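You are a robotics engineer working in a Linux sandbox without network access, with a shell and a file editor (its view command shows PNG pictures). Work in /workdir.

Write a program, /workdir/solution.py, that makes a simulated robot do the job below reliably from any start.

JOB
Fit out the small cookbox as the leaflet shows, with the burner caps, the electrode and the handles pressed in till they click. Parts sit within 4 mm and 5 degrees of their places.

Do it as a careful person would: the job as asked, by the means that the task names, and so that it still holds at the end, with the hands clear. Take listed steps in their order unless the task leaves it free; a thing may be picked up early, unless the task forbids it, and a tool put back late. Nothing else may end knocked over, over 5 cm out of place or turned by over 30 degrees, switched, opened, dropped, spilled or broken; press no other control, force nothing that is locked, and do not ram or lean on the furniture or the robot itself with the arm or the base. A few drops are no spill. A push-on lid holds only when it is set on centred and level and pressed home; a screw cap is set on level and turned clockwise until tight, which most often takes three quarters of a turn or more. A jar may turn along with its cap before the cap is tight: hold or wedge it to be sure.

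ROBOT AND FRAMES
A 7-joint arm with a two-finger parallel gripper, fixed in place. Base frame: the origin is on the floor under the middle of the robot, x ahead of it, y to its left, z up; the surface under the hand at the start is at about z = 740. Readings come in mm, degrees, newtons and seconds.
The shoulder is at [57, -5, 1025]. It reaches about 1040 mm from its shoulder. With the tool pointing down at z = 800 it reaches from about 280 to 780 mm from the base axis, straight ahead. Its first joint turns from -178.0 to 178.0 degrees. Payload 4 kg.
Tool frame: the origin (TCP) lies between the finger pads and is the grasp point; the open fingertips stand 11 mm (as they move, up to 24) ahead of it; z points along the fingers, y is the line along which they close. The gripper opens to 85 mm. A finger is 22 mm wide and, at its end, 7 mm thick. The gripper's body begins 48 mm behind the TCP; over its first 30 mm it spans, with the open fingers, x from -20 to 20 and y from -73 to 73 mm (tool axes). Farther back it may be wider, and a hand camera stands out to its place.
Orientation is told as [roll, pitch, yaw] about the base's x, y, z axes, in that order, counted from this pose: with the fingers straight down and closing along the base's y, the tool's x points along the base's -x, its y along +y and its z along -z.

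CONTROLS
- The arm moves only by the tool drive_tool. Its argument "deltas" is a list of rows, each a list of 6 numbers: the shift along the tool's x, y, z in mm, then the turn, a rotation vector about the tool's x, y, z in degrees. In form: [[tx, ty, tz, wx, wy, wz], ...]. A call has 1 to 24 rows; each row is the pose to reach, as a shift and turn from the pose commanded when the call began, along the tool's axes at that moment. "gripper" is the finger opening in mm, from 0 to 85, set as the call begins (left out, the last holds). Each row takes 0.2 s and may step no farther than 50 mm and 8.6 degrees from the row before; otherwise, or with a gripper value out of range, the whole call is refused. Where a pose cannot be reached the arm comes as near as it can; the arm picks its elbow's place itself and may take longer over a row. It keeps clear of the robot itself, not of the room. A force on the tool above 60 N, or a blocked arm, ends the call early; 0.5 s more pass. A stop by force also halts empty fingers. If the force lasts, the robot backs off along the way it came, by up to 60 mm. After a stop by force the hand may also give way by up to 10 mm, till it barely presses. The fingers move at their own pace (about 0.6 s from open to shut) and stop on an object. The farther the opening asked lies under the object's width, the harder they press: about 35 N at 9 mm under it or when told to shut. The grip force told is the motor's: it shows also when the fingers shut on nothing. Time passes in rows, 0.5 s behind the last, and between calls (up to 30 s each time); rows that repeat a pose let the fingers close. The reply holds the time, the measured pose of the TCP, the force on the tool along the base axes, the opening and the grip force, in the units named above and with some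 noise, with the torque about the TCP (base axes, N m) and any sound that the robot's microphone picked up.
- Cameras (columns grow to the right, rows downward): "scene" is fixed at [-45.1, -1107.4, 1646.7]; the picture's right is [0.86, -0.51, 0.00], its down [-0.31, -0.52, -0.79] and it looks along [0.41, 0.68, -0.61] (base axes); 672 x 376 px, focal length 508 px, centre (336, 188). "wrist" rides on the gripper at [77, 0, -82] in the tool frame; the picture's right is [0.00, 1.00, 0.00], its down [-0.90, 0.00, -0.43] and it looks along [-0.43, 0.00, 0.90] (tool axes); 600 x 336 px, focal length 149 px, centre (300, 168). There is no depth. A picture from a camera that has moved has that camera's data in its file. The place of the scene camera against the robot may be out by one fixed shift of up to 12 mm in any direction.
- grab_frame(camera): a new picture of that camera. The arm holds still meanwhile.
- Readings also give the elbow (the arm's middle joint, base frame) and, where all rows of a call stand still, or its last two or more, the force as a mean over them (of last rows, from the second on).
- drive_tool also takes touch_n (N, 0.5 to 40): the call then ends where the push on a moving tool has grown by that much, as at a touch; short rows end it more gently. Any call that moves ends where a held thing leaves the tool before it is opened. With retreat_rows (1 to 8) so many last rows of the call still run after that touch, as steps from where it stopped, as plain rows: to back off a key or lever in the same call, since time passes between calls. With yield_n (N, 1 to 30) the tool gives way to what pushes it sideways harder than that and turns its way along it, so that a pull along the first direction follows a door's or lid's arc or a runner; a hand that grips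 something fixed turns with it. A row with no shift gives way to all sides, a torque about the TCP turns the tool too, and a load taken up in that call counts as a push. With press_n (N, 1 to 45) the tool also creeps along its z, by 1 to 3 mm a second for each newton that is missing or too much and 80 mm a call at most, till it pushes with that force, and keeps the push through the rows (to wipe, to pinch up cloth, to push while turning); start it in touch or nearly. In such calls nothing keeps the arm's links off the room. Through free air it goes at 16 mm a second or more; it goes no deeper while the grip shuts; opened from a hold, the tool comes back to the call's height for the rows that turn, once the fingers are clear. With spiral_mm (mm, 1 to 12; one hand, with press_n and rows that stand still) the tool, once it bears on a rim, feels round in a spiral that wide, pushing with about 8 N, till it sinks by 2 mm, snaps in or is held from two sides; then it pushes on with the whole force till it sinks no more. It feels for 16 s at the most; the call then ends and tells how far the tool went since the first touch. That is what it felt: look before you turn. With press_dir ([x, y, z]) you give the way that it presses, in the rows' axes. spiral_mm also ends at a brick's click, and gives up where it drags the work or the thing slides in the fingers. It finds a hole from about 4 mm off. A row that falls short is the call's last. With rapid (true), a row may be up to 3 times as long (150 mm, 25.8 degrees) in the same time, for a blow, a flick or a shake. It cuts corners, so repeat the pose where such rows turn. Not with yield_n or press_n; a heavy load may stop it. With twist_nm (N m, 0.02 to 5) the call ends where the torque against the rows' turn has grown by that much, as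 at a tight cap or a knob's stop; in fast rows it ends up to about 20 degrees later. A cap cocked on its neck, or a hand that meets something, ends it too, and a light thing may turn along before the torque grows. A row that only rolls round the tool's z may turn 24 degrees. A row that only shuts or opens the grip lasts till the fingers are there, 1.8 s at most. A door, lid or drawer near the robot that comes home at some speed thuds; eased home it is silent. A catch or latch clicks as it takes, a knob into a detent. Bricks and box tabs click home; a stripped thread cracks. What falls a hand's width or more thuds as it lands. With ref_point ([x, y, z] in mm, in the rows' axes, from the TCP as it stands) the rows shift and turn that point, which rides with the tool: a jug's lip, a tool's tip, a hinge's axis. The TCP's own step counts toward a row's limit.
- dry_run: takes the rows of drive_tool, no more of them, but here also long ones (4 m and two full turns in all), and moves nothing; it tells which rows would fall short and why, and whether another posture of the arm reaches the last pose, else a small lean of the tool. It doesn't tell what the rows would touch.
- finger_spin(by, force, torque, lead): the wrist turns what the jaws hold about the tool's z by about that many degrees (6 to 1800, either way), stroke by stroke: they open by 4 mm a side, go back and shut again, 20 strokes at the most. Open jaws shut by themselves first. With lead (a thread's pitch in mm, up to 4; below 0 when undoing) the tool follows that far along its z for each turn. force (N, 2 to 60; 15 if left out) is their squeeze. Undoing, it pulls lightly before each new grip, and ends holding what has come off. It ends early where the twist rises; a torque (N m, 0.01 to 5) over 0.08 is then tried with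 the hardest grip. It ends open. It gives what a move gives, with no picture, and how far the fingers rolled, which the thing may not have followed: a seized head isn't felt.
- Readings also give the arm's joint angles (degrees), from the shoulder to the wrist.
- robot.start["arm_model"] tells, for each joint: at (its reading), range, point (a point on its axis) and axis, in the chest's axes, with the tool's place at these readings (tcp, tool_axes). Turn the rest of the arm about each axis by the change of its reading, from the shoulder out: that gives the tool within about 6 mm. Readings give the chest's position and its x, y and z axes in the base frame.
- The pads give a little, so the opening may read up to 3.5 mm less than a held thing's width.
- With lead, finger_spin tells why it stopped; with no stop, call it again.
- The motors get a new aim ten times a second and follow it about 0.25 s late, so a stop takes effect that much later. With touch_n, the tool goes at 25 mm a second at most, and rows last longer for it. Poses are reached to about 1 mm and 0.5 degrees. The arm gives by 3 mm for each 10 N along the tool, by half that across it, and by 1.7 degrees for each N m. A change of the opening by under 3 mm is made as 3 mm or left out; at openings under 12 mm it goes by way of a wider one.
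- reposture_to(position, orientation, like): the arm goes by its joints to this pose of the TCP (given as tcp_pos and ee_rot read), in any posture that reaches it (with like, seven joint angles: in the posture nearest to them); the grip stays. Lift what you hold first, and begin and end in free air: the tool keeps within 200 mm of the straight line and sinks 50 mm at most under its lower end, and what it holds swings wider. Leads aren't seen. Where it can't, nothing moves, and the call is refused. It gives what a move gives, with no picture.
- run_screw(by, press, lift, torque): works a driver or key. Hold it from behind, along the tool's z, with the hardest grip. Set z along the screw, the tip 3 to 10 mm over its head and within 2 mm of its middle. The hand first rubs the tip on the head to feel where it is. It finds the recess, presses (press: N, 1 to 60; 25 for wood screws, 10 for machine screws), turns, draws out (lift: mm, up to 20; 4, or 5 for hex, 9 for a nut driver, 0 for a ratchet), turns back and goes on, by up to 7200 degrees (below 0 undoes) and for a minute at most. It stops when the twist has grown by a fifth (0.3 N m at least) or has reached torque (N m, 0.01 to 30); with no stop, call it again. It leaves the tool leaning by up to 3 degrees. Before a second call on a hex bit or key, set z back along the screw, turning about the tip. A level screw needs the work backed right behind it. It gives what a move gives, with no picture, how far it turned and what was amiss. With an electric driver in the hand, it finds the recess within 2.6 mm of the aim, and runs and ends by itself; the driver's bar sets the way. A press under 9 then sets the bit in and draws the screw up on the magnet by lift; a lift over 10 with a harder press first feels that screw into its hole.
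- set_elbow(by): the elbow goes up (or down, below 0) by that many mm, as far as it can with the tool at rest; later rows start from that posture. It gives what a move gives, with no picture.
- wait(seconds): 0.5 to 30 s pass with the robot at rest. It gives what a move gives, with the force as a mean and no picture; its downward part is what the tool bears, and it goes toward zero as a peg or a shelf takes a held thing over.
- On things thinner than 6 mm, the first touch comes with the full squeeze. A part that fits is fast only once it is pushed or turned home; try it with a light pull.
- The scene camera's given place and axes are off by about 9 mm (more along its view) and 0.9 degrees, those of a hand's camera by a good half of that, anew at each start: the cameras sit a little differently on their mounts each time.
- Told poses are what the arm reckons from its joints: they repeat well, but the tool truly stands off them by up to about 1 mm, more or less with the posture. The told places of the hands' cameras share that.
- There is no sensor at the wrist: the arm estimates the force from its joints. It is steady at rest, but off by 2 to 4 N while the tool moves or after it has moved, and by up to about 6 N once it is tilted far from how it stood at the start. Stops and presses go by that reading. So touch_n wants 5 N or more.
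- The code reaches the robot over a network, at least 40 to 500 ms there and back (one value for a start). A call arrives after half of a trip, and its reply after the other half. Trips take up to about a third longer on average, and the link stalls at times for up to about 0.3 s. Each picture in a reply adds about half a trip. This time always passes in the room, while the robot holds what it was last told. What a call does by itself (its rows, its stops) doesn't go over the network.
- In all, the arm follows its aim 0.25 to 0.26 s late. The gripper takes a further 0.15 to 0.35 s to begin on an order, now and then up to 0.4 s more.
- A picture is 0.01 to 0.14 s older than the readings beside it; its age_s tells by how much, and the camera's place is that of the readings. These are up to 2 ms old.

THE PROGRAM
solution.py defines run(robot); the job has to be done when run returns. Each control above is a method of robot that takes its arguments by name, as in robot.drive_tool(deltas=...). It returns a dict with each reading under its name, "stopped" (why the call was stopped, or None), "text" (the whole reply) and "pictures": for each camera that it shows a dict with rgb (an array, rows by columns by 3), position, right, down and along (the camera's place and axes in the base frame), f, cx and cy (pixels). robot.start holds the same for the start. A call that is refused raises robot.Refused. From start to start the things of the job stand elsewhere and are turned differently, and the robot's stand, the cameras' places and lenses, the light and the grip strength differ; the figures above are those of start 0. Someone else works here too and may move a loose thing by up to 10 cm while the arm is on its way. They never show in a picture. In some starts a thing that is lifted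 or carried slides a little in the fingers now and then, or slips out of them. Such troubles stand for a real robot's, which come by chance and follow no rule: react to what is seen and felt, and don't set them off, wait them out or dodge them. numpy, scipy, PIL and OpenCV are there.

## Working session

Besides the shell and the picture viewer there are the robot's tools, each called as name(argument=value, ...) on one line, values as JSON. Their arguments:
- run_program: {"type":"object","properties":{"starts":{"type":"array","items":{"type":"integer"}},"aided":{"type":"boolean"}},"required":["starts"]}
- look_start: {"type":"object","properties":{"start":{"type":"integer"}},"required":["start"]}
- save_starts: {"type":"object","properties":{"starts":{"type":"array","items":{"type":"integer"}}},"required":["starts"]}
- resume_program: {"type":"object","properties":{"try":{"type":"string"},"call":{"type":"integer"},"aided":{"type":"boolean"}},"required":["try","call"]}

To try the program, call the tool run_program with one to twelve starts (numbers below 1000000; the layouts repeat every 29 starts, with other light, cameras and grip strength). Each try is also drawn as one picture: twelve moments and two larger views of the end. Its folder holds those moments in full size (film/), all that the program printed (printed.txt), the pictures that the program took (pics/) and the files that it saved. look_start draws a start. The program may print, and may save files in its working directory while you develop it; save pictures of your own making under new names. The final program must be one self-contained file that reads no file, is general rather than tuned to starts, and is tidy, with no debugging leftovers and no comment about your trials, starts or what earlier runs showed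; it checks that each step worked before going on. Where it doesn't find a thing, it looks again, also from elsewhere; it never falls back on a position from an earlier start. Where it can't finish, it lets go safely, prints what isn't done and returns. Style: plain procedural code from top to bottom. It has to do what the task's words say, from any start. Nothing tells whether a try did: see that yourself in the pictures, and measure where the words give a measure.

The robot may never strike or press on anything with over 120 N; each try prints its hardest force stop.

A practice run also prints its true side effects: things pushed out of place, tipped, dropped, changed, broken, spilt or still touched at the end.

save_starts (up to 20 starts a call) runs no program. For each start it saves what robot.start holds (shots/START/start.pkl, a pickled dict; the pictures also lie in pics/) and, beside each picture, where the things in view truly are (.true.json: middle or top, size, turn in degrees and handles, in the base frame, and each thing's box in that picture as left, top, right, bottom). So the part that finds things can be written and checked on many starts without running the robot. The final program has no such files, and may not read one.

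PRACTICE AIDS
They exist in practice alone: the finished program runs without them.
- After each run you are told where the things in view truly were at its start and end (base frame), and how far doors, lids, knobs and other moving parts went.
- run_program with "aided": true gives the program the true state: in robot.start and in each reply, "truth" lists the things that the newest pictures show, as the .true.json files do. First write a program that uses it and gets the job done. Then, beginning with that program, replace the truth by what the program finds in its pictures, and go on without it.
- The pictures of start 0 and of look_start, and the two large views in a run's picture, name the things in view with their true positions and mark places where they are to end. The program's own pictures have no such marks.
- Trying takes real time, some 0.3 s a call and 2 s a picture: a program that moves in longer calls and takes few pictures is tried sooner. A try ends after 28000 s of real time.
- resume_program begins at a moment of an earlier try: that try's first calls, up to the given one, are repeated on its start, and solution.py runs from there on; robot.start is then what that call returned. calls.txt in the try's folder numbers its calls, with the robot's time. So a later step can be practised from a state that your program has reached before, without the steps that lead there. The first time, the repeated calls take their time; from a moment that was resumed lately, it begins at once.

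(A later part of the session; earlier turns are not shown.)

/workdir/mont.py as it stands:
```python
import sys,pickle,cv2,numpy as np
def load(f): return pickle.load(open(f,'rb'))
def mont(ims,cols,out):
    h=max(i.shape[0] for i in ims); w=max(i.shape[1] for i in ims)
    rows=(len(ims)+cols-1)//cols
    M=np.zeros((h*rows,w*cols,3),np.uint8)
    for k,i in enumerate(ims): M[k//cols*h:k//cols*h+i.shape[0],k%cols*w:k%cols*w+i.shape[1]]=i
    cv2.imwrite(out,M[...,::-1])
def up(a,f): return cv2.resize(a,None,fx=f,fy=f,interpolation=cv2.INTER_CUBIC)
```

```bash
cd /workdir && cat src/b_shapes.py src/c_vision.py; cat dev.py ed.py lg.sh story.py; ls runs | tail -15
```

```text
# ---------------------------------------------------------------- shapes, as unions of convex solids

def block(x0, x1, y0, y1, z0, z1):
    return np.array(list(product((x0, x1), (y0, y1), (z0, z1))), float)


def ring(x, y, radius, z, sides=20):
    angles = np.arange(sides) * 2 * np.pi / sides
    return np.c_[x + radius * np.cos(angles), y + radius * np.sin(angles), np.full(sides, z)]


def oblong(x0, x1, y0, y1, z):
    return np.array([[x0, y0, z], [x1, y0, z], [x1, y1, z], [x0, y1, z]], float)


def post(x, y, radius, z0, z1):
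    return np.r_[ring(x, y, radius, z0), ring(x, y, radius, z1)]


def rod(y, z, radius, x0, x1):
    return post(y, z, radius, x0, x1)[:, [2, 0, 1]]


def rounded(corners, radius):
    ball = np.concatenate([ring(0, 0, np.cos(a), np.sin(a), 12) for a in np.radians(range(-90, 91, 30))])
    core = corners - radius * np.sign(corners - corners.mean(0))
    return np.unique((core[:, None] + radius * ball).reshape(-1, 3).round(6), axis=0)


def make_shape(solids, marks=(), spacing=2.5):
    """Face planes, edge samples and skin samples of solids; marks are outlines on upward faces."""
    planes, edges, skin = [], [], []
    for corners in solids:
        hull = ConvexHull(corners)
        normals = hull.equations[:, :3]
        planes.append(np.unique(hull.equations.round(5), axis=0))
        for i, triangle in enumerate(corners[hull.simplices]):
            n = int(np.ptp(triangle, axis=0).max() / spacing) + 1
            a, b = np.triu_indices(n + 1)
            skin.append(np.c_[a, b - a, n - b] @ triangle / n)
            edges += [(*np.delete(triangle, k, 0), normals[i], normals[j])
                      for k, j in enumerate(hull.neighbors[i]) if j > i and normals[i] @ normals[j] < 0.9999]
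    for mark in marks:
        edges += [(a, b, (0, 0, 1), (0, 0, 0.5)) for a, b in zip(mark, np.roll(mark, 1, 0))]
    samples = []
    for a, b, left, right in edges:
        n = max(1, int(norm(b - a) / spacing))
        samples += [(a + (b - a) * (k + 0.5) / n, (b - a) / n, left, right) for k in range(n)]
    points, along, left, right = np.array(samples).swapaxes(0, 1)
    corners = np.concatenate(solids)
    skin = np.concatenate([corners, points, *skin])
    skin = skin[np.unique((skin / spacing / 1.5).round(), axis=0, return_index=True)[1]]
    return SimpleNamespace(solids=solids, planes=planes, corners=corners, skin=skin, points=points, along=along,
                           left=left, right=right, sharp=(left * right).sum(1) < 0.8,
                           radius=norm(corners, axis=1).max())


def box_shape():
    """The cookbox: origin on the table under its middle, x to its back, y to its left."""
    solids = [block(-108.7, 108.7, -139.7, 139.7, 12.2, 14.6), post(-42.1, 0, 9.7, 14, 26.2)]
    marks = [ring(-42.1, 0, 3.8, 26.2)]
    for s in (1, -1):
        solids += [block(s * 104.3, s * 108.7, -139.7, 139.7, 12.2, 90.2),      # walls
                   block(-108.7, 108.7, s * 135.3, s * 139.7, 12.2, 90.2),
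                   rod(s * 106.5, 90.2, 2.05, -139.7, 139.7)[:, [1, 0, 2]],      # rim
                   rod(s * 137.4, 90.2, 2.05, -108.7, 108.7),
                   block(-36, 36, s * 139.7, s * 166.1, 67.8, 77.4),            # handle bracket
                   block(s * 87.7, s * 104.3, -135.3, 135.3, 48.5, 53),       # tent ledge
                   block(-104.3, 104.3, s * 128.2, s * 135.3, 75.6, 81),      # grate ledges
                   block(s * 99.7, s * 104.3, -135.3, 135.3, 75.6, 81),
                   block(57.3, 80.2, s * 60.5, s * 83.7, 14, 35.1),             # post and peg
                   post(68.5, s * 72, 2.2, 35, 48.5),
                   block(-75.9, -68.3, s * 59, s * 85, 14, 25.2),               # beds of cradle and fork
                   block(12.5, 27.3, s * 33.2, s * 38.8, 14, 29.7)]
        marks.append(oblong(-25.2, 25.2, s * 152, s * 158.4, 77.4))
        for t in (1, -1):
            solids += [block(-75.9, -68.3, s * 72 + t * 13.1, s * 72 + t * 17.7, 14, 41.6),
                       block(19.9 + t * 7.4, 19.9 + t * 11.7, s * 33.2, s * 38.8, 14, 39)]
            solids += [block(s * 89.4, s * 104.3, t * y - 1.5, t * y + 1.5, 52, 60.7) for y in (25.2, 46.8, 97.3)]
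    return make_shape(solids, marks, 4)


@cache
def hand_shape(gap):
    """The gripper with its linkage, camera and wrist, in the tool frame."""
    half, tip = gap / 2, fingertip(gap)
    crank = np.arcsin(37 / 57.5) - np.arcsin((half - 5.7) / 57.5)
    inner, outer = (half + 7.5, tip - 44.5), (half + 25.5, tip - 51)
    knuckle = (30.6 + 31.5 * np.cos(crank) + 3.8 * np.sin(crank), -83.5 + 31.5 * np.sin(crank) - 3.8 * np.cos(crank))
    links = (([inner, (half + 6, tip - 22)], 5.5, 8), ([inner, outer], 5.5, 13.5),
             ([inner, (13.2, -77.5)], 6, 19.5), ([outer, knuckle, (30.6, -83.5)], 6.5, 13.5))
    finger = [block(-11, 11, half, half + 7.5, tip - 38, tip)]
    finger += [np.concatenate([rod(y, z, radius, -width, width) for y, z in joints]) for joints, radius, width in links]
    body = [np.r_[oblong(-22, 22, -14, 14, -56), post(0, 0, 39, -66, -150)],
            post(0, 0, 48, -150, -350), block(40, 98, -22, 22, -73, -135)]
    return make_shape(finger + [solid * [1, -1, 1] for solid in finger] + body, spacing=4)


def pads_shape(gap):
    """The finger pads as the camera sees them, with their rounded tips and the brackets behind them."""
    half, tip = gap / 2, fingertip(gap)
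    ends = [post(x, tip - 4.5, 4.5, half, half + 6.5)[:, [0, 2, 1]] for x in (-6.5, 6.5)]
    finger = [np.concatenate([*ends, oblong(-11, 11, half, half + 6.5, tip - 37)]),
              np.r_[oblong(-8, 8, half + 6, half + 8, tip - 11), block(-8, 8, half + 6, half + 12.5, tip - 19, tip - 44)]]
    return make_shape(finger + [solid * [1, -1, 1] for solid in finger], spacing=1.5)


def fingertip(gap):
    """How far the fingertips stand ahead of the TCP."""
    return np.sqrt(57.5 ** 2 - (gap / 2 - 5.7) ** 2) - 33


def crossing(planes, origins, ways):
    """Where lines enter and leave a convex solid; they miss it where entry lies beyond exit."""
    rate = ways @ planes[:, :3].T
    at = -(origins @ planes[:, :3].T + planes[:, 3] + 0.05) / np.where(abs(rate) < 1e-9, 1e-9, rate)
    return np.where(rate < -1e-9, at, -1e9).max(-1), np.where(rate < -1e-9, 1e9, at).min(-1)


SHAPES = {
    "box": box_shape(),
    "burner": make_shape(
        [np.r_[rod(0, 0, 11.4, -81, -57), rod(0, 0, 9, -83, -52.2)], np.r_[rod(0, 0, 8.3, -52.5, 46), rod(0, 0, 3.7, 56, 56)],
         block(52, 82.2, -11, 11, -1, 1.8)], [ring(70.8, 0, 3.5, 1.8)]),
    "cap": make_shape([np.r_[post(0, 0, 7.75, -8.6, 7.5), ring(0, 0, 6.9, 9)]]),
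    "tube": make_shape([block(-58, 58, -5.6, 5.6, -6.7, 6.8)]),
    "electrode": make_shape(
        [np.r_[post(0, 0, 6.9, -10.5, 9.6), ring(0, 0, 5.1, 12.9)], post(0, 0, 3.6, -19.7, -10), post(0, 0, 1, 12, 20)]),
    "tent": make_shape(
        [np.array([(x, s * y, z) for x in (-96.8, 96.8) for y, z in ((0, 12.3), (0, 10.5), (21.8, -2.8), (21.8, -4.6))])
         for s in (1, -1)] + [block(-96.8, 96.8, s * 20.3, s * 21.8, -12.1, -2.8) for s in (1, -1)]),
    "grate": make_shape(
        [block(s * 97.7, s * 102.2, -66.3, 66.3, -4.6, 4.1) for s in (1, -1)]
        + [block(-97.7, 97.7, y - 2.3, y + 2.3, -4.6, 4.1) for y in 25.6 * np.arange(-2.5, 3)], spacing=4),
    "handle": make_shape([rounded(block(-44.7, 44.7, -9.8, 9.8, -5.6, 16.6), 4.8), block(-25, 25, -1.6, 1.6, -16.7, -5)]),
    "handle rack": make_shape(
        [block(-158, 158, -22.3, 22.3, 0, 17.2)], [oblong(x - 26, x + 26, -2.9, 2.9, 17.2) for x in (-81.7, 77.5)], 4),
    "burner rack": make_shape(
        [block(-63, 63, -45.5, 45.5, 0, 4.2)] + [block(x - 5, x + 5, -45.5, 45.5, 4, 10) for x in (-47, 37)]
        + [block(x - 5, x + 5, *y, 4, 20.5) for x in (-47, 37) for y in ((-45.5, -36.5), (-17.3, 17.3), (36.5, 45.5))]),
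}


SHELL = make_shape([block(-110, 110, -141, 141, 5, 92), block(-36, 36, -167, 167, 67, 78)], spacing=50)
ON_SIDE = shift(z=10) @ turn(x=90)

# For each kind: how many there are, their colour and the height at which it shows best, how far off
# their height may be, the fit that is beyond doubt, and the ways in which they come to rest.
KINDS = {kind: SimpleNamespace(count=count, colour=colour, height=height, rise=rise, sure=sure, rests=rests)
         for kind, count, colour, height, rise, sure, rests in (
    ("grate", 2, "black", 6, 0.02, 0.36, [shift(z=5)]),
    ("tent", 3, "glossy", 6, 0.02, 0.44, [shift(z=12.4), shift(z=10) @ turn(x=145), shift(z=10) @ turn(x=-145)]),
    ("burner", 2, "steel", 15, 4.5, 0.33, [shift(z=10.5) @ turn(z=yaw) @ turn(y=0.8) for yaw in (0, 180)]),
    ("handle", 2, "black", 15, 4.5, 0.48, [shift(z=17), ON_SIDE, turn(z=180) @ ON_SIDE, shift(z=17) @ turn(x=180)]),
    ("handle rack", 1, "wood", 15, 0.02, 0.3, [turn(z=yaw) for yaw in (0, 180)]),
    ("burner rack", 1, "wood", 6, 0.02, 0.27, [turn(z=yaw) for yaw in range(0, 360, 90)]),
    ("tube", 1, "copper", 6, 4.5, 0.35, [shift(z=7)]),
    ("cap", 2, "brass", 6, 4.5, 0.35,
     [shift(z=8.75)] + [shift(z=-2) @ turn(z=yaw) @ ON_SIDE for yaw in range(0, 180, 45)]),
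    ("electrode", 1, "white", 30, 4.5, 0.28,
     [shift(z=20)] + [shift(z=-3) @ turn(z=yaw) @ ON_SIDE for yaw in range(0, 360, 45)]))}

# The steps of the leaflet: each kind's places in the cookbox, and the turn after which a part is the same again.
LEAFLET = {"burner": ([shift(-2.2, y, 37.8) for y in (72, -72)], 360),
           "cap": ([shift(68.5, y, 48) for y in (72, -72)], 30),
           "tube": ([shift(19.9, 0, 37.8) @ turn(z=90)], 180),
           "electrode": ([shift(-42.1, 0, 37)], 30),
           "tent": ([shift(0, y, 66) for y in (0, 72, -72)], 180),
           "grate": ([shift(0, y, 86.9) for y in (67.5, -67.5)], 180),
           "handle": ([shift(0, y, 83) for y in (155.2, -155.2)], 180)}
CLICKING = {"cap": 3, "electrode": 3, "handle": 4}      # parts that click, and how far over their seats the press begins


# ---------------------------------------------------------------- pictures

def make_thing(kind, pose):
    return SimpleNamespace(kind=kind, shape=SHAPES[kind], pose=pose, seat=None, score=0)


def without(things, left_out):
    return [thing for thing in things if not any(thing is other for other in left_out)]


def best_of(things):
    return max(things, key=lambda thing: thing.score)


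def make_view(picture):
    told = shift(*picture["position"])
    told[:3, :3] = Rotation.from_matrix(np.c_[picture["right"], picture["down"], picture["along"]]).as_matrix()
    return SimpleNamespace(told=told, tool=S.tool, gap=S.gap, focal=picture["f"], clear=None,
                           middle=np.array([picture["cx"], picture["cy"]]) - 0.5,
                           rgb=cv2.GaussianBlur(picture["rgb"].astype(np.float32), (0, 0), 0.6))


def photo():
    view = make_view(S.robot.grab_frame(camera="wrist")["pictures"]["wrist"])
    mask_hand(view)
    return view


def project(view, points):
    """Pixel places of points; those behind the camera land far outside the picture."""
    seen = apply(inv(view.told @ S.mount), points)
    depth = seen[..., 2:]
    return np.where(depth > 5, view.focal * seen[..., :2] / np.maximum(depth, 5) + view.middle, -999)


def sample(image, pixels, method=cv2.INTER_LINEAR):
    """Values of an image at pixel places."""
    count = pixels.size // 2
    values = cv2.remap(image, np.resize(pixels.astype(np.float32), (count // 256 + 1, 256, 2)), None, method)
    return values.reshape(-1, *image.shape[2:])[:count].reshape(pixels.shape[:-1] + image.shape[2:])


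def paint(image, pixels, value, margin=0):
    """Fills the convex hull of some pixel places, widened by a margin."""
    outline = cv2.convexHull(pixels.round().astype(np.int32))
    cv2.fillConvexPoly(image, outline, value)
    cv2.polylines(image, [outline], True, value, max(1, 2 * margin))


def mask_hand(view, margin=2):
    """Notes which pixels of a view the gripper leaves clear."""
    view.clear = np.zeros(view.rgb.shape[:2], np.uint8)
    view.clear[3:-3, 3:-3] = 1
    for solid in hand_shape(round(view.gap)).solids[:-2]:
        pixels = project(view, apply(view.tool, np.maximum(solid, [-99, -99, -72])))
        paint(view.clear, pixels[pixels[:, 1] > 0], 0, margin)


def in_sight(view, points, others):
    """Which points lie in the picture and are hidden neither by the gripper nor by other things."""
    seen = sample(view.clear, project(view, points), cv2.INTER_NEAREST) > 0
    for other in others:
        local = apply(inv(other.pose), points[seen])
        ways = unit((inv(other.pose) @ view.told @ S.mount)[:3, 3] - local)
        near = np.flatnonzero(norm(np.cross(local, ways), axis=1) < other.shape.radius)
        free = np.ones(len(local), bool)
        for planes in other.shape.planes:
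            enter, leave = crossing(planes, local[near], ways[near])
            hit = np.maximum(enter, 0.3) < leave
            free[near[hit]], near = False, near[~hit]
        seen[seen] = free
    return seen


# ---------------------------------------------------------------- fitting shapes to edges

def shown_edges(thing, view, others, outline):
    """Indices of the edge samples that a view shows; with outline, only those against the background."""
    shape = thing.shape
    ways = unit((inv(thing.pose) @ view.told @ S.mount)[:3, 3] - shape.points)
    left, right = (ways * shape.left).sum(1) > 0, (ways * shape.right).sum(1) > 0
    index = np.flatnonzero((left != right) | (left & right & shape.sharp & (not outline)))
    for planes in shape.planes if outline else ():
        enter, leave = crossing(planes, shape.points[index], ways[index])
        index = index[enter > leave]
    return index[in_sight(view, apply(thing.pose, shape.points[index]), [thing, *others])]


def match_edges(thing, view, index, reach):
    """Looks across each edge sample for the picture's edge, up to reach pixels away.

    Gives the points, the pixels by which they move per mm, the offsets found and their weights.
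    """
    points = apply(thing.pose, thing.shape.points[index])
    pixels = project(view, points)
    rates = project(view, points[:, None] + 0.01 * np.eye(3)) * 100 - 100 * pixels[:, None]
    along = np.einsum("ni,nij->nj", thing.shape.along[index] @ thing.pose[:3, :3].T, rates)
    length, along = norm(along, axis=1), unit(along)
    across = along[:, ::-1] * [1, -1]
    steps = np.arange(-reach - 1, reach + 1.01, 0.5)
    lines = pixels[:, None] + steps[:, None] * across[:, None]
    strips = [sample(view.rgb, lines + side * along[:, None], cv2.INTER_CUBIC) / S.table_colour @ CONTRAST
              for side in (-0.7, 0.7)]
    profile = (strips[0] + strips[1]) / 2
    slope = norm(profile[:, 2:] - profile[:, :-2], axis=2)
    before, here, after = slope[:, :-2], slope[:, 1:-1], slope[:, 2:]
    askew = norm(strips[0] - strips[1], axis=2)[:, 2:-2]
    light = np.maximum(profile[:, 2:-2, 0], 0) + 0.15
    strength = (here > before) * (here >= after) * (here - 0.5 * askew) / light
    best = np.arange(len(index)), (strength * light ** 0.6 * np.exp(-1.1 * (steps[2:-2] / reach) ** 2)).argmax(1)
    fine = 0.25 * (before - after)[best] / np.minimum((before - 2 * here + after)[best], -1e-6)
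    return SimpleNamespace(points=points, rates=np.einsum("nij,nj->ni", rates, across), length=np.minimum(length, 4) / 2,
                           offsets=steps[2:-2][best[1]] + np.clip(fine, -0.25, 0.25),
                           weights=np.clip((strength[best] - 0.025) / 0.12, 0, 1))


def fit(thing, views, spread, reaches=(3, 2, 1.5), others=(), axes=np.eye(4), trust=0):
    """Moves a thing till its edges match the views, and returns the share of them that is borne out.

    spread tells how far it may be off, as shifts along and turns about the given axes.
    With trust, the camera mount is corrected too, and the views count that much toward it.
    """
    prior = np.diag(1 / np.square([*spread, *[1e-4] * 6]))
    if trust:
        prior[6:, 6:] = S.mount_certainty / trust
    moved = np.zeros(12)
    for reach in reaches:
        rows, matches = [], []
        for view in views:
            index = shown_edges(thing, view, others, reach > 3)
            if len(index):
                match, lens = match_edges(thing, view, index, reach), view.told @ S.mount
                swings = [np.radians(np.cross(match.points - pose[:3, 3], match.rates)) for pose in (thing.pose, lens)]
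                rows.append(np.c_[match.rates @ axes[:3, :3], swings[0] @ axes[:3, :3],
                                  -match.rates @ lens[:3, :3], -swings[1] @ lens[:3, :3]])
                matches.append((match.offsets, match.weights, match.length))
        if not rows:
            return 0.0
        rows, (offsets, weights, length) = np.concatenate(rows), np.concatenate(matches, axis=1)
        step = np.zeros(12)
        for scale in reach * np.array([1, 0.6, 0.4, 0.3, 0.25, 0.25, 0.25]):
            weighted = rows.T * weights * length / (1 + ((offsets - rows @ step) / scale) ** 2)
            step = np.linalg.solve(weighted @ rows + prior, weighted @ offsets - prior @ moved)
        moved += step
        thing.pose = nudged(thing.pose, (step[:6].reshape(2, 3) @ axes[:3, :3].T).ravel())
        S.mount = S.mount @ nudged(np.eye(4), step[6:] * bool(trust))
    if trust:
        S.mount_certainty = trust * inv(inv(weighted @ rows + prior)[6:, 6:])
    return np.average(weights * np.exp(-((offsets - rows @ step) / 0.9) ** 2), weights=length)


def edge_merit(thing, views, poses, others=(), outline=True, reach=1.5):
    """For poses near a thing's own, how much contrast the views show across its edges, up to reach pixels away."""
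    merit = np.zeros(len(poses))
    for view in views:
        index = shown_edges(thing, view, others, outline)
        stride = len(index) // (150 if outline else 400) + 1
        if len(index):
            points, along = thing.shape.points[index[::stride]], thing.shape.along[index[::stride]]
            pixels = project(view, apply(poses, points))
            across = unit(project(view, apply(poses, points + along)) - pixels)[..., ::-1] * [reach, -reach]
            left, right = (sample(view.rgb, pixels + side) / S.table_colour @ CONTRAST for side in (across, -across))
            contrast = norm(left - right, axis=2) / (left[..., 0] + right[..., 0] + 0.3)
            merit += (np.tanh(4 * contrast) * sample(view.clear, pixels, cv2.INTER_NEAREST)).sum(1)
    return merit


def scan(thing, views, poses, others=(), outline=True):
    """Puts a thing at whichever of these nearby poses lays its edges best on those of the views."""
    merit = edge_merit(thing, views, poses, others, outline)
    thing.pose = poses[merit.argmax()] if merit.any() else thing.pose


def breed(thing, poses, merit, spreads, count):
    """Moves a thing to a pose of high merit, by scattering the best poses so far by each spread in turn."""
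    levers = norm(thing.shape.corners[:, [[1, 2], [0, 2], [0, 1]]], axis=2).max(0)
    for spread in spreads:
        steps = np.tile(np.eye(4), (count, 1, 1))
        steps[:, :3, :3] = Rotation.from_rotvec(S.random.normal(0, spread, (count, 3)) / (levers + 8)).as_matrix()
        steps[:, :3, 3] = S.random.normal(0, spread, (count, 3)) * S.random.choice([0.2, 0.6, 1.5], (count, 3))
        poses = np.r_[poses, np.resize(poses, steps.shape) @ steps]
        poses = poses[np.argsort(-merit(poses))[:count // 20]]
        thing.pose = poses[0]




# ---- dev wrapper
import pickle, time, traceback, copy
np.set_printoptions(suppress=True, precision=1, linewidth=200)
KN={'short burner':'burner','burner cap':'cap','crossover tube':'tube','spark electrode':'electrode','short heat tent':'tent','small grate':'grate','carry handle':'handle','small cookbox':'box'}
D=SimpleNamespace(depth=0,n=0,calls=0,truth=[],states=0)
def note(*a):
    with open('log.txt','a') as f: print('%4.0f c%d p%d'%(S.reply['t'],D.calls,D.n),' '*D.depth,*a,file=f)
def pz(p):
    q=inv(S.frame)@p
    return '%s yaw%.0f tilt%.0f'%(q[:3,3],np.degrees(np.arctan2(q[1,0],q[0,0])),np.degrees(np.arccos(np.clip(q[2,2],-1,1))))
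def terr(kind,p):
    c=[t for t in D.truth if KN.get(t['name'])==kind]
    if not c: return ''
    t=min(c,key=lambda t:norm(t['centre']-p[:3,3])); e=S.frame[:3,:3].T@(t['centre']-p[:3,3])
    y=(t['yaw']-np.degrees(np.arctan2(p[1,0],p[0,0]))+45)%90-45
    return 'TRUE%s%s t%s'%(e[:2] if kind=='box' else e,'' if kind in('cap','electrode') else ' y%.1f'%y,t.get('tilt'))
def th(t): return '%s %s s%.2f %s'%(t.kind,pz(t.pose),t.score,terr(t.kind,t.pose))
STD=('t','tcp_pos','ee_rot','ft_force','ft_torque','finger_gap','finger_force','joint angles','elbow','chest position','chest axes',"joints allow a turn about the tool's z of",'mean force')
class Spy:
    def __init__(s,r): s.r=r; s.start=r.start; s.Refused=r.Refused
    def drive_tool(s,**k):
        D.calls+=1; r=s.r.drive_tool(**k); print(D.calls,r['t'],len(k['deltas']),r['tcp_pos'],r['ee_rot'],r['joint angles'],r['ft_force'],r['finger_gap'],{a:b for a,b in k.items() if a!='deltas'},file=open('moves.txt','a'))
        x=[l for l in r['text'].split('\n') if l.split(':')[0] not in STD and not l.startswith('mean')]
        x=[l.split('; the commanded')[0] for l in x if 'changed by as much' not in l]
        if x: note('!',' / '.join(x)[:230],'F',r['ft_force'],'gap',r['finger_gap'],'' if 'touch_n' in k or 'press_n' in k else (r['tcp_pos'],r['ee_rot'],r['joint angles']))
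        return r
    def reposture_to(s,**k):
        D.calls+=1; note('REPOSTURE',S.reply['joint angles']); r=s.r.reposture_to(**k); note(r['joint angles']); return r
    def grab_frame(s,**k):
        D.calls+=1; D.n+=1; r=s.r.grab_frame(**k); D.truth=r.get('truth') or []
        p=dict(r['pictures'][k['camera']]); p.pop('rgb'); p.update(tool=S.tool,gap=S.gap,truth=D.truth,call=D.calls,state=state())
        pickle.dump(p,open('p%03d.pkl'%D.n,'wb')); return r
def state(): return {k:getattr(S,k,None) for k in('mount','table_colour','camera','frame','in_hand','failed')}|dict(box=S.box.pose,things=[(t.kind,t.pose,t.seat,t.score) for t in S.things],held=S.held and S.held.kind)
def spy(name,after=None,before=None):
    if name not in globals(): return
    f=globals()[name]
    def g(*a,**k):
        t=time.process_time(); b=before(*a) if before else None; D.depth+=1
        try: r=f(*a,**k)
        finally: D.depth-=1
        t=time.process_time()-t; x=after(r,b,*a) if after else bool(r)
        if x is not None: note(name,x,'[%.0fs]'%t if t>4 else '')
        return r
    globals()[name]=g
def lean_(t): return np.degrees(np.arccos(np.clip(-t[2,2],-1,1)))
spy('spot_box',lambda r,b,*a:th(S.box)); spy('find_box',lambda r,b,*a:(bool(r),th(S.box),between(np.eye(4),S.mount)))
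spy('map_table',lambda r,b,*a:np.savez_compressed('table.npz',top=S.top,tall=S.tall))
spy('update_things',lambda r,b,*a:'; '.join(['+'+th(t) for t in S.things if not any(t is o and norm(p[:3,3]-t.pose[:3,3])<5 for o,p in b)]+['-'+o.kind for o,p in b if not any(t is o for t in S.things)]) or None,lambda *a:[(t,t.pose) for t in S.things])
spy('study',lambda r,b,p,v:th(p)+' views %d'%len(v))
spy('next_move',lambda p,b,k:'NONE '+k if p is None else None)
def pl(p): note('>>',p.purpose,p.part.kind,'cost %.1f'%p.cost,'lean %.0f,%.0f'%(lean_(p.tool),lean_(p.goal@p.grip)),'grip',p.grip[:3,3],'to',pz(p.goal))
spy('pick',lambda r,b,p:(r,S.gap),pl); spy('slide',None,pl); spy('seat'); spy('lay'); spy('put_aside'); spy('survey',lambda r,*a:len(r))
spy('travel',lambda r,b,g,*a:None if r else ('FAILED',pz(g),pz(S.tool)))
spy('reach_for',lambda r,b,p,*a:('NONE' if r is None else r[-1][:3,3]-p.tool[:3,3],'s%.2f'%D.fit,terr(p.part.kind,p.part.pose)))
spy('fit',lambda r,*a:setattr(D,'fit',r))
spy('feel',lambda r,b,p,*a:(r,'left %.1f'%(S.tool[2,3]-p[-1][2,3]),(inv(S.box.pose)@S.tool@S.in_hand)[:3,3] if S.held else '') if r or S.held else None)
spy('press',lambda r,*a:(r,(inv(S.box.pose)@S.tool@(S.in_hand if S.held else shift(z=41.2)))[:3,3],S.reply['ft_force']))
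spy('look_in_hand',lambda r,b,*a:'%s s%.2f %s'%(between(b,S.in_hand),S.held.score,terr(S.held.kind,S.tool@S.in_hand)),lambda *a:S.in_hand)
spy('check_box',lambda r,b,*v:'%s %s s%.2f %s'%(r,between(b,S.box.pose)[[0,1,5]],D.fit,terr('box',S.box.pose)),lambda *v:S.box.pose)
spy('confirm',lambda r,b,p,*a:'%s %s s%.2f %s'%(r,p.kind,p.score,terr(p.kind,p.pose)))
spy('note_if_seated',lambda r,b,p:'%s %s'%(p.seat is not None,pz(b)) if in_box(b) else None,lambda p:p.pose)
spy('hunt',lambda r,*a:th(r)); spy('search',lambda r,b,k,*a:'%s missing %s'%(k,missing(k))); spy('hole_end',lambda r,b,c,*a:'%.2f'%r if r>-.2 else None)
INJECT=@INJECT@
D.rng=None; D.todo=None; D.seating=False
real_travel,real_seat,real_fit_all=travel,seat,fit_all
def seat(plan):
    if D.rng is None:
        D.rng=np.random.default_rng(int(abs(S.mount[:3,3]).sum()*1000)); D.todo={k:int(D.rng.integers(KINDS[k].count)) for k in INJECT}
    k=plan.part.kind; D.seating=k in D.todo and KINDS[k].count-len(open_seats(k))>=D.todo[k]
    return real_seat(plan)
def travel(goal,gap=None):
    if D.seating and S.held:
        D.seating=False; del D.todo[S.held.kind]; P=route(S.aim,goal,moving_skin(S.gap))
        K=[i for i,p in enumerate(P) if (abs((inv(S.frame)@p)[:2,3])<(130,160)).all()]; i=max(0,int(D.rng.choice(K))-2)
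        drive(P[:i+1]); g=S.gap; note('INJECT',S.held.kind,pz(S.tool))
        if not dropped(): drive((P[i+1:]+[P[-1]]*3)[:3],gripper=g+10); set_gap(max(0,g-14))
        return False
    return real_travel(goal,gap)
def fit_all(kind):
    r=real_fit_all(kind)
    if not r: note('GAVE UP',kind)
    return r or bool(INJECT)
real_run=run
def run(robot):
    try: real_run(Spy(robot))
    except Exception: note(traceback.format_exc()); print(traceback.format_exc()[-500:])
    note('END cpu %.0f'%time.process_time())
import glob
def rep(a,b,n=1):
    hits=[f for f in sorted(glob.glob('/workdir/src/*.py')) if a in open(f).read()]
    assert len(hits)>=1,('missing',a[:80])
    tot=sum(open(f).read().count(a) for f in hits)
    assert n==0 or tot==n,('count',tot,a[:80])
    for f in hits:
        s=open(f).read(); open(f,'w').write(s.replace(a,b))
def fn(text,after=None):
    import re
    text=text.strip('\n'); name=re.search(r'^def (\w+)',text,re.M).group(1)
    for f in sorted(glob.glob('/workdir/src/*.py')):
        s=open(f).read(); m=re.search(r'^(@\w+\n)?def %s\(.*?\n\n\n'%(after or name),s,re.M|re.S)
        if m:
            open(f,'w').write(s[:m.end() if after else m.start()]+text+'\n\n\n'+s[m.end():]); return
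    raise SystemExit('no fn '+name)
def rm(name):
    import re
    for f in sorted(glob.glob('/workdir/src/*.py')):
        s=open(f).read(); m=re.search(r'^(@\w+\n)?def %s\(.*?\n\n\n'%name,s,re.M|re.S)
        if m: open(f,'w').write(s[:m.start()]+s[m.end():]); return
    raise SystemExit('no fn '+name)
awk -v a=$2 -v b=$3 '$1>=a && $1<=b' runs/$1/log.txt | sed 's/  */ /g; s/array//; s/\[ /[/g' | grep -v "${4:-zzz}" | cut -c1-150
import sys,glob,re,numpy as np
def arr(s): return np.array([float(x) for x in s.split()])
for f in sorted(glob.glob(f'/workdir/runs/{sys.argv[1]}*/log.txt'),key=lambda f:int(f.split('start')[1].split('/')[0])):
    L=open(f).read().split('\n'); s=int(f.split('start')[1].split('/')[0]); print('==',f.split('/')[-2],'L%d'%(s%29),L[-2].strip()); o=[]; odd=False; t0=0; kind=''
    for l in L[:-1]:
        w=l.split(); t=re.search(r'TRUE\[([^\]]*)\]',l); e=np.linalg.norm(arr(t.group(1))) if t else 0
        m=re.search(r'>> (\w+) (\w+)',l); x=None
        if m: kind=m.group(2); o.append(m.group(1).upper()+(re.search(r'tilt(\d+)',l).group(1) if m.group(1)=='lay' else '')); odd|=m.group(1)=='lay'; nf=0
        m=re.search(r' (study|hunt) (\w+) .*tilt(\d+) s([\d.]+)',l)
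        if m:
            tt=re.search(r' t(\d+)',l); d=int(m.group(3))-int(tt.group(1)) if tt else 0
            if m.group(1)=='hunt' or e>3 or abs(d)>7: x='%s(%s,%.1f%s)'%(m.group(1)[:2],m.group(3),float(m.group(4)),' e%.0f/%d'%(e,d) if e>3 or abs(d)>7 else '')
        if 'look_in_hand' in l and e>3: x='ih%.0f'%e
        m=re.search(r'feel \(True, .left ([\d.]+)',l)
        if m and float(m.group(1))>3: x='hit%.0f'%float(m.group(1))
        if 'confirm True' in l and (e>3 or not re.search(r' t[012] ',l)): x='WRONG%.0f'%e
        for a,b in (('INJECT','INJ'),('left the tool','drop'),('out of reach','REACH'),('next_move NONE','NONE'),("reach_for ('NONE'",'gone'),('REPOSTURE','REPOSTURE'),('Error','ERROR'),('pick (False','pick-'),('slide False','slide-'),('lay False','lay-'),('press (False','press-'),('check_box False','BOX-'),('confirm False','conf-'),('blocked','BLOCKED'),('above 60','FORCE'),('GAVE UP','GAVEUP'),('put_aside','aside'),('FAILED','trav-')):
            if a in l and not (b=='trav-' and o and o[-1]=='drop'): x=b
        if 'survey' in l and int(w[2][1:])>25: x='survey'
        if x: o.append(x); odd=True
        if 'confirm True' in l or 'GAVE UP' in l or 'END' in l:
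            if odd: print(' ',t0,kind[:3],' '.join(o)[:int(sys.argv[2]) if len(sys.argv)>2 else 330])
            o=[]; odd=False; t0=w[0]
020_start81
020_start82
020_start84
021_start61
021_start62
021_start63
021_start65
021_start71
021_start74
021_start77
021_start78
021_start83
021_start85
021_start86
021_start87
```

```bash
cd /workdir && grep -n " c1[4-7][0-9] " runs/021_start74/log.txt | sed 's/  */ /g' | cut -c1-200; awk '$1>=150 && $1<=166' runs/021_start74/moves.txt | cut -c1-260
```

```text
43: 267 c142 p56 study cap [-160. -71.9 8.9] yaw148 tilt0 s2.22 TRUE[ 1. -0.1 1.5] t0 views 3 
44: 267 c142 p56 >> seat cap cost 0.4 lean 0,0 grip [ 0. 0. 19.] to [ 68.4 -72. 48.2] yaw150 tilt0
45: 272 c145 p57 reach_for (array([0., 0., 0.]), 's0.00', 'TRUE[ 1. -0.1 1.5] t0') 
46: 276 c148 p58 look_in_hand [-0. -0. -0. -0. 0. 0.] s0.00 TRUE[ 0.8 -0.2 1.8] t0 
47: 278 c149 p58 pick (True, 15.4) 
48: 282 c152 p59 look_in_hand [-0. -0. -0.1 -0. -0. -0. ] s0.64 TRUE[0.5 0.6 2.2] t0 
49: 282 c152 p59 check_box True [-0.2 0.9 -0.1] s0.61 TRUE[ 1.3 -1. ] y0.1 t0 
50: 289 c155 p59 feel (True, 'left -1.8', array([ 68.9, -72.8, 49.2])) 
51: 289 c156 p59 ! heard: snap F [-10.4, 1.6, 30.0] gap 15.4 
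52: 292 c157 p59 press (True, array([ 70.5, -72.6, 44.6]), [-5.2, 0.7, 18.7]) 
53: 295 c160 p59 ! stopped in row 4: the held thing left the tool F [-1.0, 0.7, 2.5] gap 0.0 ([692.3, -133.3, 861.1], [0.1, 6.4, -179.9], [-14.5, 50.5, -4.1, 62.9, 2.2, 60.4, 11.2])
54: 306 c168 p63 check_box True [-2.8 -0.2 -0.2] s0.22 TRUE[-3.9 -2.8] y-2.7 t0 
55: 306 c168 p63 confirm True cap s1.00 TRUE[-7. -5.5 1.5] t0 
56: 306 c168 p63 seat True 
57: 316 c174 p66 study tube [-175.2 135.4 7. ] yaw70 tilt0 s1.84 TRUE[1.3 0.6 1.4] y-0.3 t0 views 3 
58: 316 c174 p66 >> seat tube cost 2.8 lean 10,10 grip [-3.5 0. 21. ] to [16.8 0.6 37.7] yaw-90 tilt0
59: 320 c177 p67 reach_for (array([ 0.3, -0.1, -0. ]), 's0.79', 'TRUE[1.3 0.6 1.4] y-0.3 t0') 
150 281.6 14 [737.0, -130.7, 824.3] [0.2, -0.1, 179.8] [-11.7, 65.4, -2.8, 36.9, 2.8, 77.8, 9.8] [-1.4, 0.2, 1.7] 15.4 {}
151 282.4 1 [736.6, -130.5, 823.8] [0.2, -0.1, 179.8] [-11.7, 65.4, -2.8, 37.0, 2.8, 77.7, 9.8] [-1.5, -0.3, 1.6] 15.4 {}
153 284.4 5 [735.4, -130.1, 825.8] [0.2, -0.1, 179.8] [-11.7, 65.1, -2.7, 37.3, 2.7, 77.7, 9.8] [-0.9, 1.0, 0.2] 15.4 {}
154 285.2 1 [735.5, -130.0, 826.3] [0.2, -0.1, 179.8] [-11.7, 65.1, -2.7, 37.2, 2.7, 77.8, 9.8] [-1.3, 1.5, -0.8] 15.4 {}
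155 288.6 12 [736.6, -130.8, 806.6] [0.2, -0.1, 179.8] [-11.7, 66.3, -2.7, 38.1, 2.7, 75.7, 9.8] [0.1, 0.2, 1.7] 15.4 {'touch_n': 6}
156 291.2 10 [737.9, -130.7, 802.0] [0.2, 0.6, 179.9] [-11.8, 66.3, -2.7, 39.1, 2.7, 74.0, 9.9] [-10.4, 1.6, 30.0] 15.4 {'press_n': 30, 'press_dir': [0.001745328365898309, -0.0034906460986589448, 0.9999923845803576]}
157 292.0 1 [738.0, -130.7, 802.0] [0.1, 0.5, 179.9] [-11.8, 66.3, -2.7, 39.2, 2.6, 74.0, 9.9] [-5.2, 0.7, 18.7] 15.7 {}
158 293.7 2 [737.9, -130.6, 801.8] [0.2, 0.5, 179.9] [-11.8, 66.2, -2.7, 39.4, 2.6, 73.9, 9.9] [-0.8, 0.5, 1.1] 22.4 {'gripper': 22.0}
159 295.0 3 [736.9, -130.2, 810.9] [-0.1, 0.1, 179.9] [-11.8, 65.9, -2.7, 38.2, 2.5, 75.8, 10.0] [1.3, 1.9, 0.6] 22.4 {}
160 296.6 7 [692.3, -133.3, 861.1] [0.1, 6.4, -179.9] [-14.5, 50.5, -4.1, 62.9, 2.2, 60.4, 11.2] [-1.0, 0.7, 2.5] 0.0 {'gripper': 0.0}
161 298.9 4 [571.4, -143.1, 903.6] [0.2, 22.0, -179.9] [-28.3, 27.1, -11.7, 105.5, -3.2, 26.9, 21.5] [1.1, -0.1, 1.1] 0.0 {'gripper': 0.0}
163 301.6 5 [636.9, -143.2, 939.1] [0.0, -8.1, 179.7] [-14.3, 50.9, -3.1, 47.4, 4.1, 89.7, 11.6] [0.0, -0.2, 2.3] 0.0 {'gripper': 0.0}
165 303.5 5 [636.8, 26.6, 939.6] [0.3, -8.1, 179.6] [0.9, 48.1, -3.8, 53.0, 2.5, 87.0, -4.3] [-0.8, -0.4, 2.9] 0.0 {'gripper': 0.0}
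```

```bash
cd /workdir && grep -n "tube" runs/021_start62/log.txt | sed 's/  */ /g' | cut -c1-200 | head -30; cat off.py | head -60
```

```text
5: 80 c46 p23 update_things +grate [ 67. -371.1 5. ] yaw5 tilt0 s1.90 TRUE[-0.8 0.2 -0.1] y-0.5 t0; +grate [-195.5 -346.1 5. ] yaw81 tilt0 s1.62 TRUE[-0.3 0.9 -0.1] y-0.3 t0; +tent [-100.9 367.2 12.4]
56: 338 c176 p66 study tube [-265.7 4.4 7. ] yaw82 tilt0 s1.38 TRUE[-1. 0.6 -0.1] y-0.1 t0 views 3 
57: 338 c176 p66 >> seat tube cost 3.9 lean 10,10 grip [ 3.5 -0. 21. ] to [20. -0.4 37.6] yaw90 tilt0
61: 358 c189 p70 study tube [-265.7 3.4 7.1] yaw82 tilt0 s1.30 TRUE[-1. 1.6 -0.2] y-0.2 t0 views 3 
62: 358 c189 p70 >> seat tube cost 4.9 lean 10,10 grip [ 3.5 0. 21. ] to [20. -0.4 37.6] yaw-90 tilt0
66: 381 c202 p74 study tube [-266. 3.7 7.1] yaw82 tilt0 s1.56 TRUE[-0.7 1.3 -0.2] y-0.3 t0 views 3 
67: 381 c202 p74 >> seat tube cost 6.0 lean 10,10 grip [-12.5 -0. 21. ] to [20. -0.4 37.6] yaw90 tilt0
76: 417 c226 p81 confirm True tube s2.05 TRUE[-0.5 1.4 0.1] y-0.2 t0 
import glob,pickle,time,sys
from mont import load,mont,up
for f_ in sorted(glob.glob('/workdir/src/*.py')): exec(compile(open(f_).read(),f_,'exec'))
np.set_printoptions(suppress=True,precision=2,linewidth=200)
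S.shoulder=np.array([60,0,1025.]); S.mount=np.eye(4); S.table=740.
def views_of(D):
    V=[]
    for p in D:
        S.tool=p['tool']; S.gap=p['gap']; v=make_view(p); v.raw=p['rgb']; v.tag=p.get('tag'); mask_hand(v,10); V.append(v)
    return V
def over(v,things,f=2,gain=1.3,crop=None,hand=True):
    a=np.clip(up(v.raw,f)*gain,0,255).astype(np.uint8)
    for t in things:
        i=shown_edges(t,v,[o for o in things if o is not t],False)
        if len(i):
            for x,y in ((project(v,apply(t.pose,t.shape.points[i]))+.5)*f).astype(int): a[y,x]=(0,255,0)
    if hand: a[cv2.morphologyEx(cv2.resize(v.clear,None,fx=f,fy=f),cv2.MORPH_GRADIENT,np.ones((2,2)))>0]=(255,0,255)
    if crop is not None:
        c=((project(v,crop[0])+.5)*f).astype(int); w,h=crop[1:]; x=int(np.clip(c[0]-w//2,0,a.shape[1]-w)); y=int(np.clip(c[1]-h//2,0,a.shape[0]-h)); a=a[y:y+h,x:x+w]
    return a
RUNS={int(f.split('start')[1].split('/')[0]):f for f in sorted(glob.glob('/workdir/runs/01[12]_start*/views.pkl'))}
RUNS=dict(sorted(RUNS.items()))
BOX=[b for _,b in load('/workdir/boxes.pkl')]
KN={'short burner':'burner','burner cap':'cap','crossover tube':'tube','spark electrode':'electrode','short heat tent':'tent','small grate':'grate','carry handle':'handle','small cookbox':'box'}
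def truths(D):
    T={}
    for p in D:
        for t in p['truth']:
            if t['name'] in KN and not any(k[0]==t['name'] and norm(np.subtract(k[1],t['centre']))<4 for k in T): T[t['name'],tuple(t['centre'])]=dict(t,kind=KN[t['name']])
    return list(T.values())
def ready(s):
    D=load(RUNS[s]); S.mount,S.table_colour,B,S.camera=load('/workdir/cal.pkl')[s]; V=views_of(D)
    for v in V: mask_hand(v)
    S.box=make_thing('box',B); S.things=[S.box]; S.table=B[2,3]
    return V,truths(D)
def as_old(v,frame):
    L=inv(frame)@v.told@S.mount
    return dict(rgb=v.raw,position=L[:3,3],right=L[:3,0],down=L[:3,1],along=L[:3,2],f=v.focal,cx=300,cy=168)
def tpose(t):
    return shift(*t['centre'])@turn(z=t['yaw']+{'tube':0}.get(t['kind'],90))
def rview(run,n):
    p=load(f'/workdir/runs/{run}/p{n:03d}.pkl'); f=sorted(glob.glob(f'/workdir/runs/{run}/pics/*_wrist.png'),key=lambda f:int(f.split('/')[-1].split('_')[0]))[n]
    p['rgb']=cv2.imread(f)[...,::-1].copy(); S.tool=p['tool']; S.gap=p['gap']; v=make_view(p); v.raw=p['rgb']; v.truth=p['truth']; mask_hand(v); return v
def restore(run,n):
    p=load(f'/workdir/runs/{run}/p{n:03d}.pkl'); st=p['state']
    for k in('mount','table_colour','camera','frame','in_hand','failed'): setattr(S,k,st[k])
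    S.box=make_thing('box',st['box']); S.things=[]; S.mistaken=[]; S.random=np.random.default_rng(0)
    for k,po,se,sc in st['things']: t=make_thing(k,po); t.seat=se; t.score=sc; S.things.append(t)
    S.aim=S.tool=p['tool']; S.gap=S.held_gap=p['gap']; S.held=st['held'] and make_thing(st['held'],S.tool@S.in_hand)
    try: z=np.load(f'/workdir/runs/{run}/table.npz'); S.top,S.tall=z['top'],z['tall']; S.inland=2*(cv2.distanceTransform(S.top,cv2.DIST_L2,5)-cv2.distanceTransform(1-S.top,cv2.DIST_L2,5))
    except OSError: pass
    S.reply={'joint angles':[0]*7}
def tposes(v): return [dict(t,kind=KN[t['name']]) for t in v.truth if t['name'] in KN]
def over(v,things,f=2,gain=1.3,crop=None,hand=False):
    a=np.clip(255*(np.clip(up(v.raw,f)/255,0,1))**(1/gain),0,255).astype(np.uint8)
    for t in things:
        i=shown_edges(t,v,[o for o in things if o is not t],False)
        if len(i):
            P=t.shape.points[i]; A=t.shape.along[i]*0.3
            for p,q in zip(*[((project(v,apply(t.pose,P+s*A))+.5)*f-.5).round().astype(int) for s in(1,-1)]): cv2.line(a,tuple(map(int,p)),tuple(map(int,q)),(0,255,0))
```

```bash
cd /workdir && cat > t16.py <<'E'
import glob,re,ast,numpy as np
for f in sorted(glob.glob('runs/02[01]_*/moves.txt')):
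    R=[]
    for l in open(f):
        m=re.match(r'(\d+) ([\d.]+) (\d+) (\[.*?\]) (\[.*?\]) (\[.*?\]) (\[.*?\]) ([\d.]+) (\{.*\})',l)
        R.append([ast.literal_eval(x) for x in m.groups()])
    for i,r in enumerate(R):
        if 'press_n' in r[8] and r[7]>5:
            q=R[i-1:i+4]
            print(f.split('/')[1],r[0],'reach %.0f j4 %.0f'%(np.hypot(r[3][0]-57,r[3][1]),r[5][3]),' z',[x[3][2] for x in q],' Fz',[x[6][2] for x in q],'Fx',r[6][0],'n',q[-1][2])
E
python t16.py | sort -k4 -n | awk 'NR%3==0 || NR>60'
```

```text
021_start85 231 reach 443 j4 107  z [796.2, 794.6, 794.6, 794.6, 817.9]  Fz [2.1, 30.5, 11.7, 1.2, -1.5] Fx -9.4 n 3
020_start81 236 reach 472 j4 101  z [795.5, 793.8, 793.8, 793.8, 815.2]  Fz [0.3, 29.9, 14.0, 0.3, -0.8] Fx -9.6 n 3
020_start73 218 reach 493 j4 96  z [796.7, 792.2, 792.2, 792.1, 823.1]  Fz [7.4, 29.6, 14.2, 1.1, 0.8] Fx -4.8 n 4
021_start83 236 reach 528 j4 89  z [796.0, 794.9, 794.9, 794.9, 814.6]  Fz [2.2, 29.9, 15.6, 1.3, -1.7] Fx -9.5 n 3
021_start62 127 reach 536 j4 88  z [808.6, 803.4, 803.4, 803.4, 817.7]  Fz [0.8, 31.1, 14.8, -0.1, -1.1] Fx -5.8 n 3
020_start72 156 reach 543 j4 85  z [808.4, 803.9, 803.9, 803.8, 818.0]  Fz [4.1, 29.9, 16.2, 1.4, -1.2] Fx -8.7 n 3
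020_start82 215 reach 551 j4 83  z [796.1, 792.6, 792.6, 792.5, 810.9]  Fz [3.5, 29.2, 16.8, -1.7, -1.5] Fx -7.5 n 3
020_start79 230 reach 572 j4 78  z [796.9, 792.0, 792.0, 792.0, 819.7]  Fz [0.7, 30.1, 15.4, -0.4, -2.1] Fx -12.1 n 4
021_start62 158 reach 573 j4 79  z [808.1, 803.4, 803.3, 803.3, 817.2]  Fz [0.3, 31.0, 15.5, -0.4, -0.7] Fx -9.5 n 3
020_start80 132 reach 582 j4 76  z [806.1, 803.2, 803.2, 803.1, 818.0]  Fz [5.1, 29.7, 16.8, 4.0, 3.7] Fx -6.0 n 3
021_start86 157 reach 587 j4 75  z [808.6, 803.5, 803.5, 803.4, 819.8]  Fz [0.7, 29.4, 17.2, 0.6, -0.6] Fx -8.6 n 3
020_start59 125 reach 598 j4 72  z [807.7, 802.9, 802.9, 802.8, 814.4]  Fz [4.8, 30.6, 16.6, -1.2, -1.1] Fx -5.5 n 3
021_start77 162 reach 605 j4 83  z [810.6, 805.2, 805.2, 805.1, 821.9]  Fz [0.9, 30.5, 16.4, 0.6, -0.8] Fx -4.0 n 3
021_start63 233 reach 624 j4 64  z [795.8, 791.3, 791.3, 791.2, 818.6]  Fz [4.6, 29.0, 17.2, 0.5, 0.0] Fx -11.6 n 4
021_start87 125 reach 633 j4 62  z [808.3, 803.4, 803.4, 803.3, 818.9]  Fz [1.4, 29.4, 17.9, 0.7, -1.3] Fx -9.4 n 3
021_start87 156 reach 646 j4 58  z [807.9, 803.2, 803.2, 803.1, 822.6]  Fz [1.9, 29.7, 18.6, 0.1, -0.5] Fx -8.6 n 3
020_start76 130 reach 650 j4 56  z [808.9, 803.9, 803.9, 803.9, 825.1]  Fz [3.9, 28.8, 17.6, 2.1, -2.1] Fx -5.4 n 3
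020_start70 157 reach 654 j4 71  z [809.3, 804.9, 804.9, 804.4, 819.1]  Fz [2.0, 29.7, 18.4, 0.3, -0.8] Fx -7.2 n 3
021_start71 180 reach 670 j4 48  z [808.2, 803.1, 803.1, 803.0, 822.9]  Fz [5.7, 29.6, 18.9, 4.1, 1.2] Fx -5.4 n 3
020_start69 140 reach 682 j4 45  z [808.0, 803.2, 803.2, 802.7, 821.5]  Fz [0.9, 29.7, 19.3, 0.8, -1.5] Fx -9.3 n 3
020_start84 124 reach 682 j4 45  z [807.8, 803.4, 803.4, 803.3, 813.0]  Fz [4.9, 29.2, 18.6, 1.6, -0.1] Fx -9.9 n 3
021_start61 159 reach 682 j4 44  z [808.8, 803.2, 803.2, 802.6, 811.9]  Fz [4.6, 29.4, 18.7, -0.5, 0.3] Fx -7.8 n 3
021_start65 215 reach 682 j4 44  z [808.6, 803.7, 803.7, 803.6, 812.2]  Fz [2.6, 30.7, 18.7, 1.6, 0.8] Fx -8.9 n 3
020_start79 125 reach 686 j4 43  z [809.2, 804.2, 804.2, 803.5, 811.0]  Fz [0.4, 29.8, 19.3, -0.4, -0.5] Fx -11.5 n 3
020_start79 156 reach 687 j4 42  z [809.3, 804.2, 804.2, 804.1, 812.8]  Fz [2.1, 29.1, 18.8, 1.0, -0.1] Fx -8.2 n 3
021_start65 261 reach 688 j4 61  z [809.9, 805.3, 805.3, 805.2, 812.7]  Fz [1.9, 29.2, 20.2, 0.3, 0.3] Fx -9.5 n 3
021_start74 156 reach 693 j4 39  z [806.6, 802.0, 802.0, 801.8, 810.9]  Fz [1.7, 30.0, 18.7, 1.1, 0.6] Fx -10.4 n 3
020_start69 171 reach 694 j4 40  z [808.7, 803.2, 803.2, 803.2, 819.8]  Fz [1.4, 29.7, 19.5, 0.6, -0.7] Fx -7.1 n 3
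021_start61 190 reach 694 j4 38  z [808.2, 803.2, 803.2, 803.0, 821.8]  Fz [4.0, 30.2, 18.7, 0.5, 0.3] Fx -9.0 n 3
020_start84 155 reach 695 j4 40  z [807.8, 803.2, 803.2, 803.0, 822.7]  Fz [4.7, 30.8, 19.1, 1.2, 0.9] Fx -7.9 n 3
021_start63 126 reach 730 j4 46  z [809.8, 804.8, 804.8, 803.9, 816.0]  Fz [5.3, 29.8, 20.2, 0.3, 0.7] Fx -13.3 n 3
021_start63 157 reach 741 j4 41  z [810.7, 804.7, 804.7, 804.6, 816.9]  Fz [1.9, 30.4, 19.7, 1.2, -0.1] Fx -12.1 n 3
```

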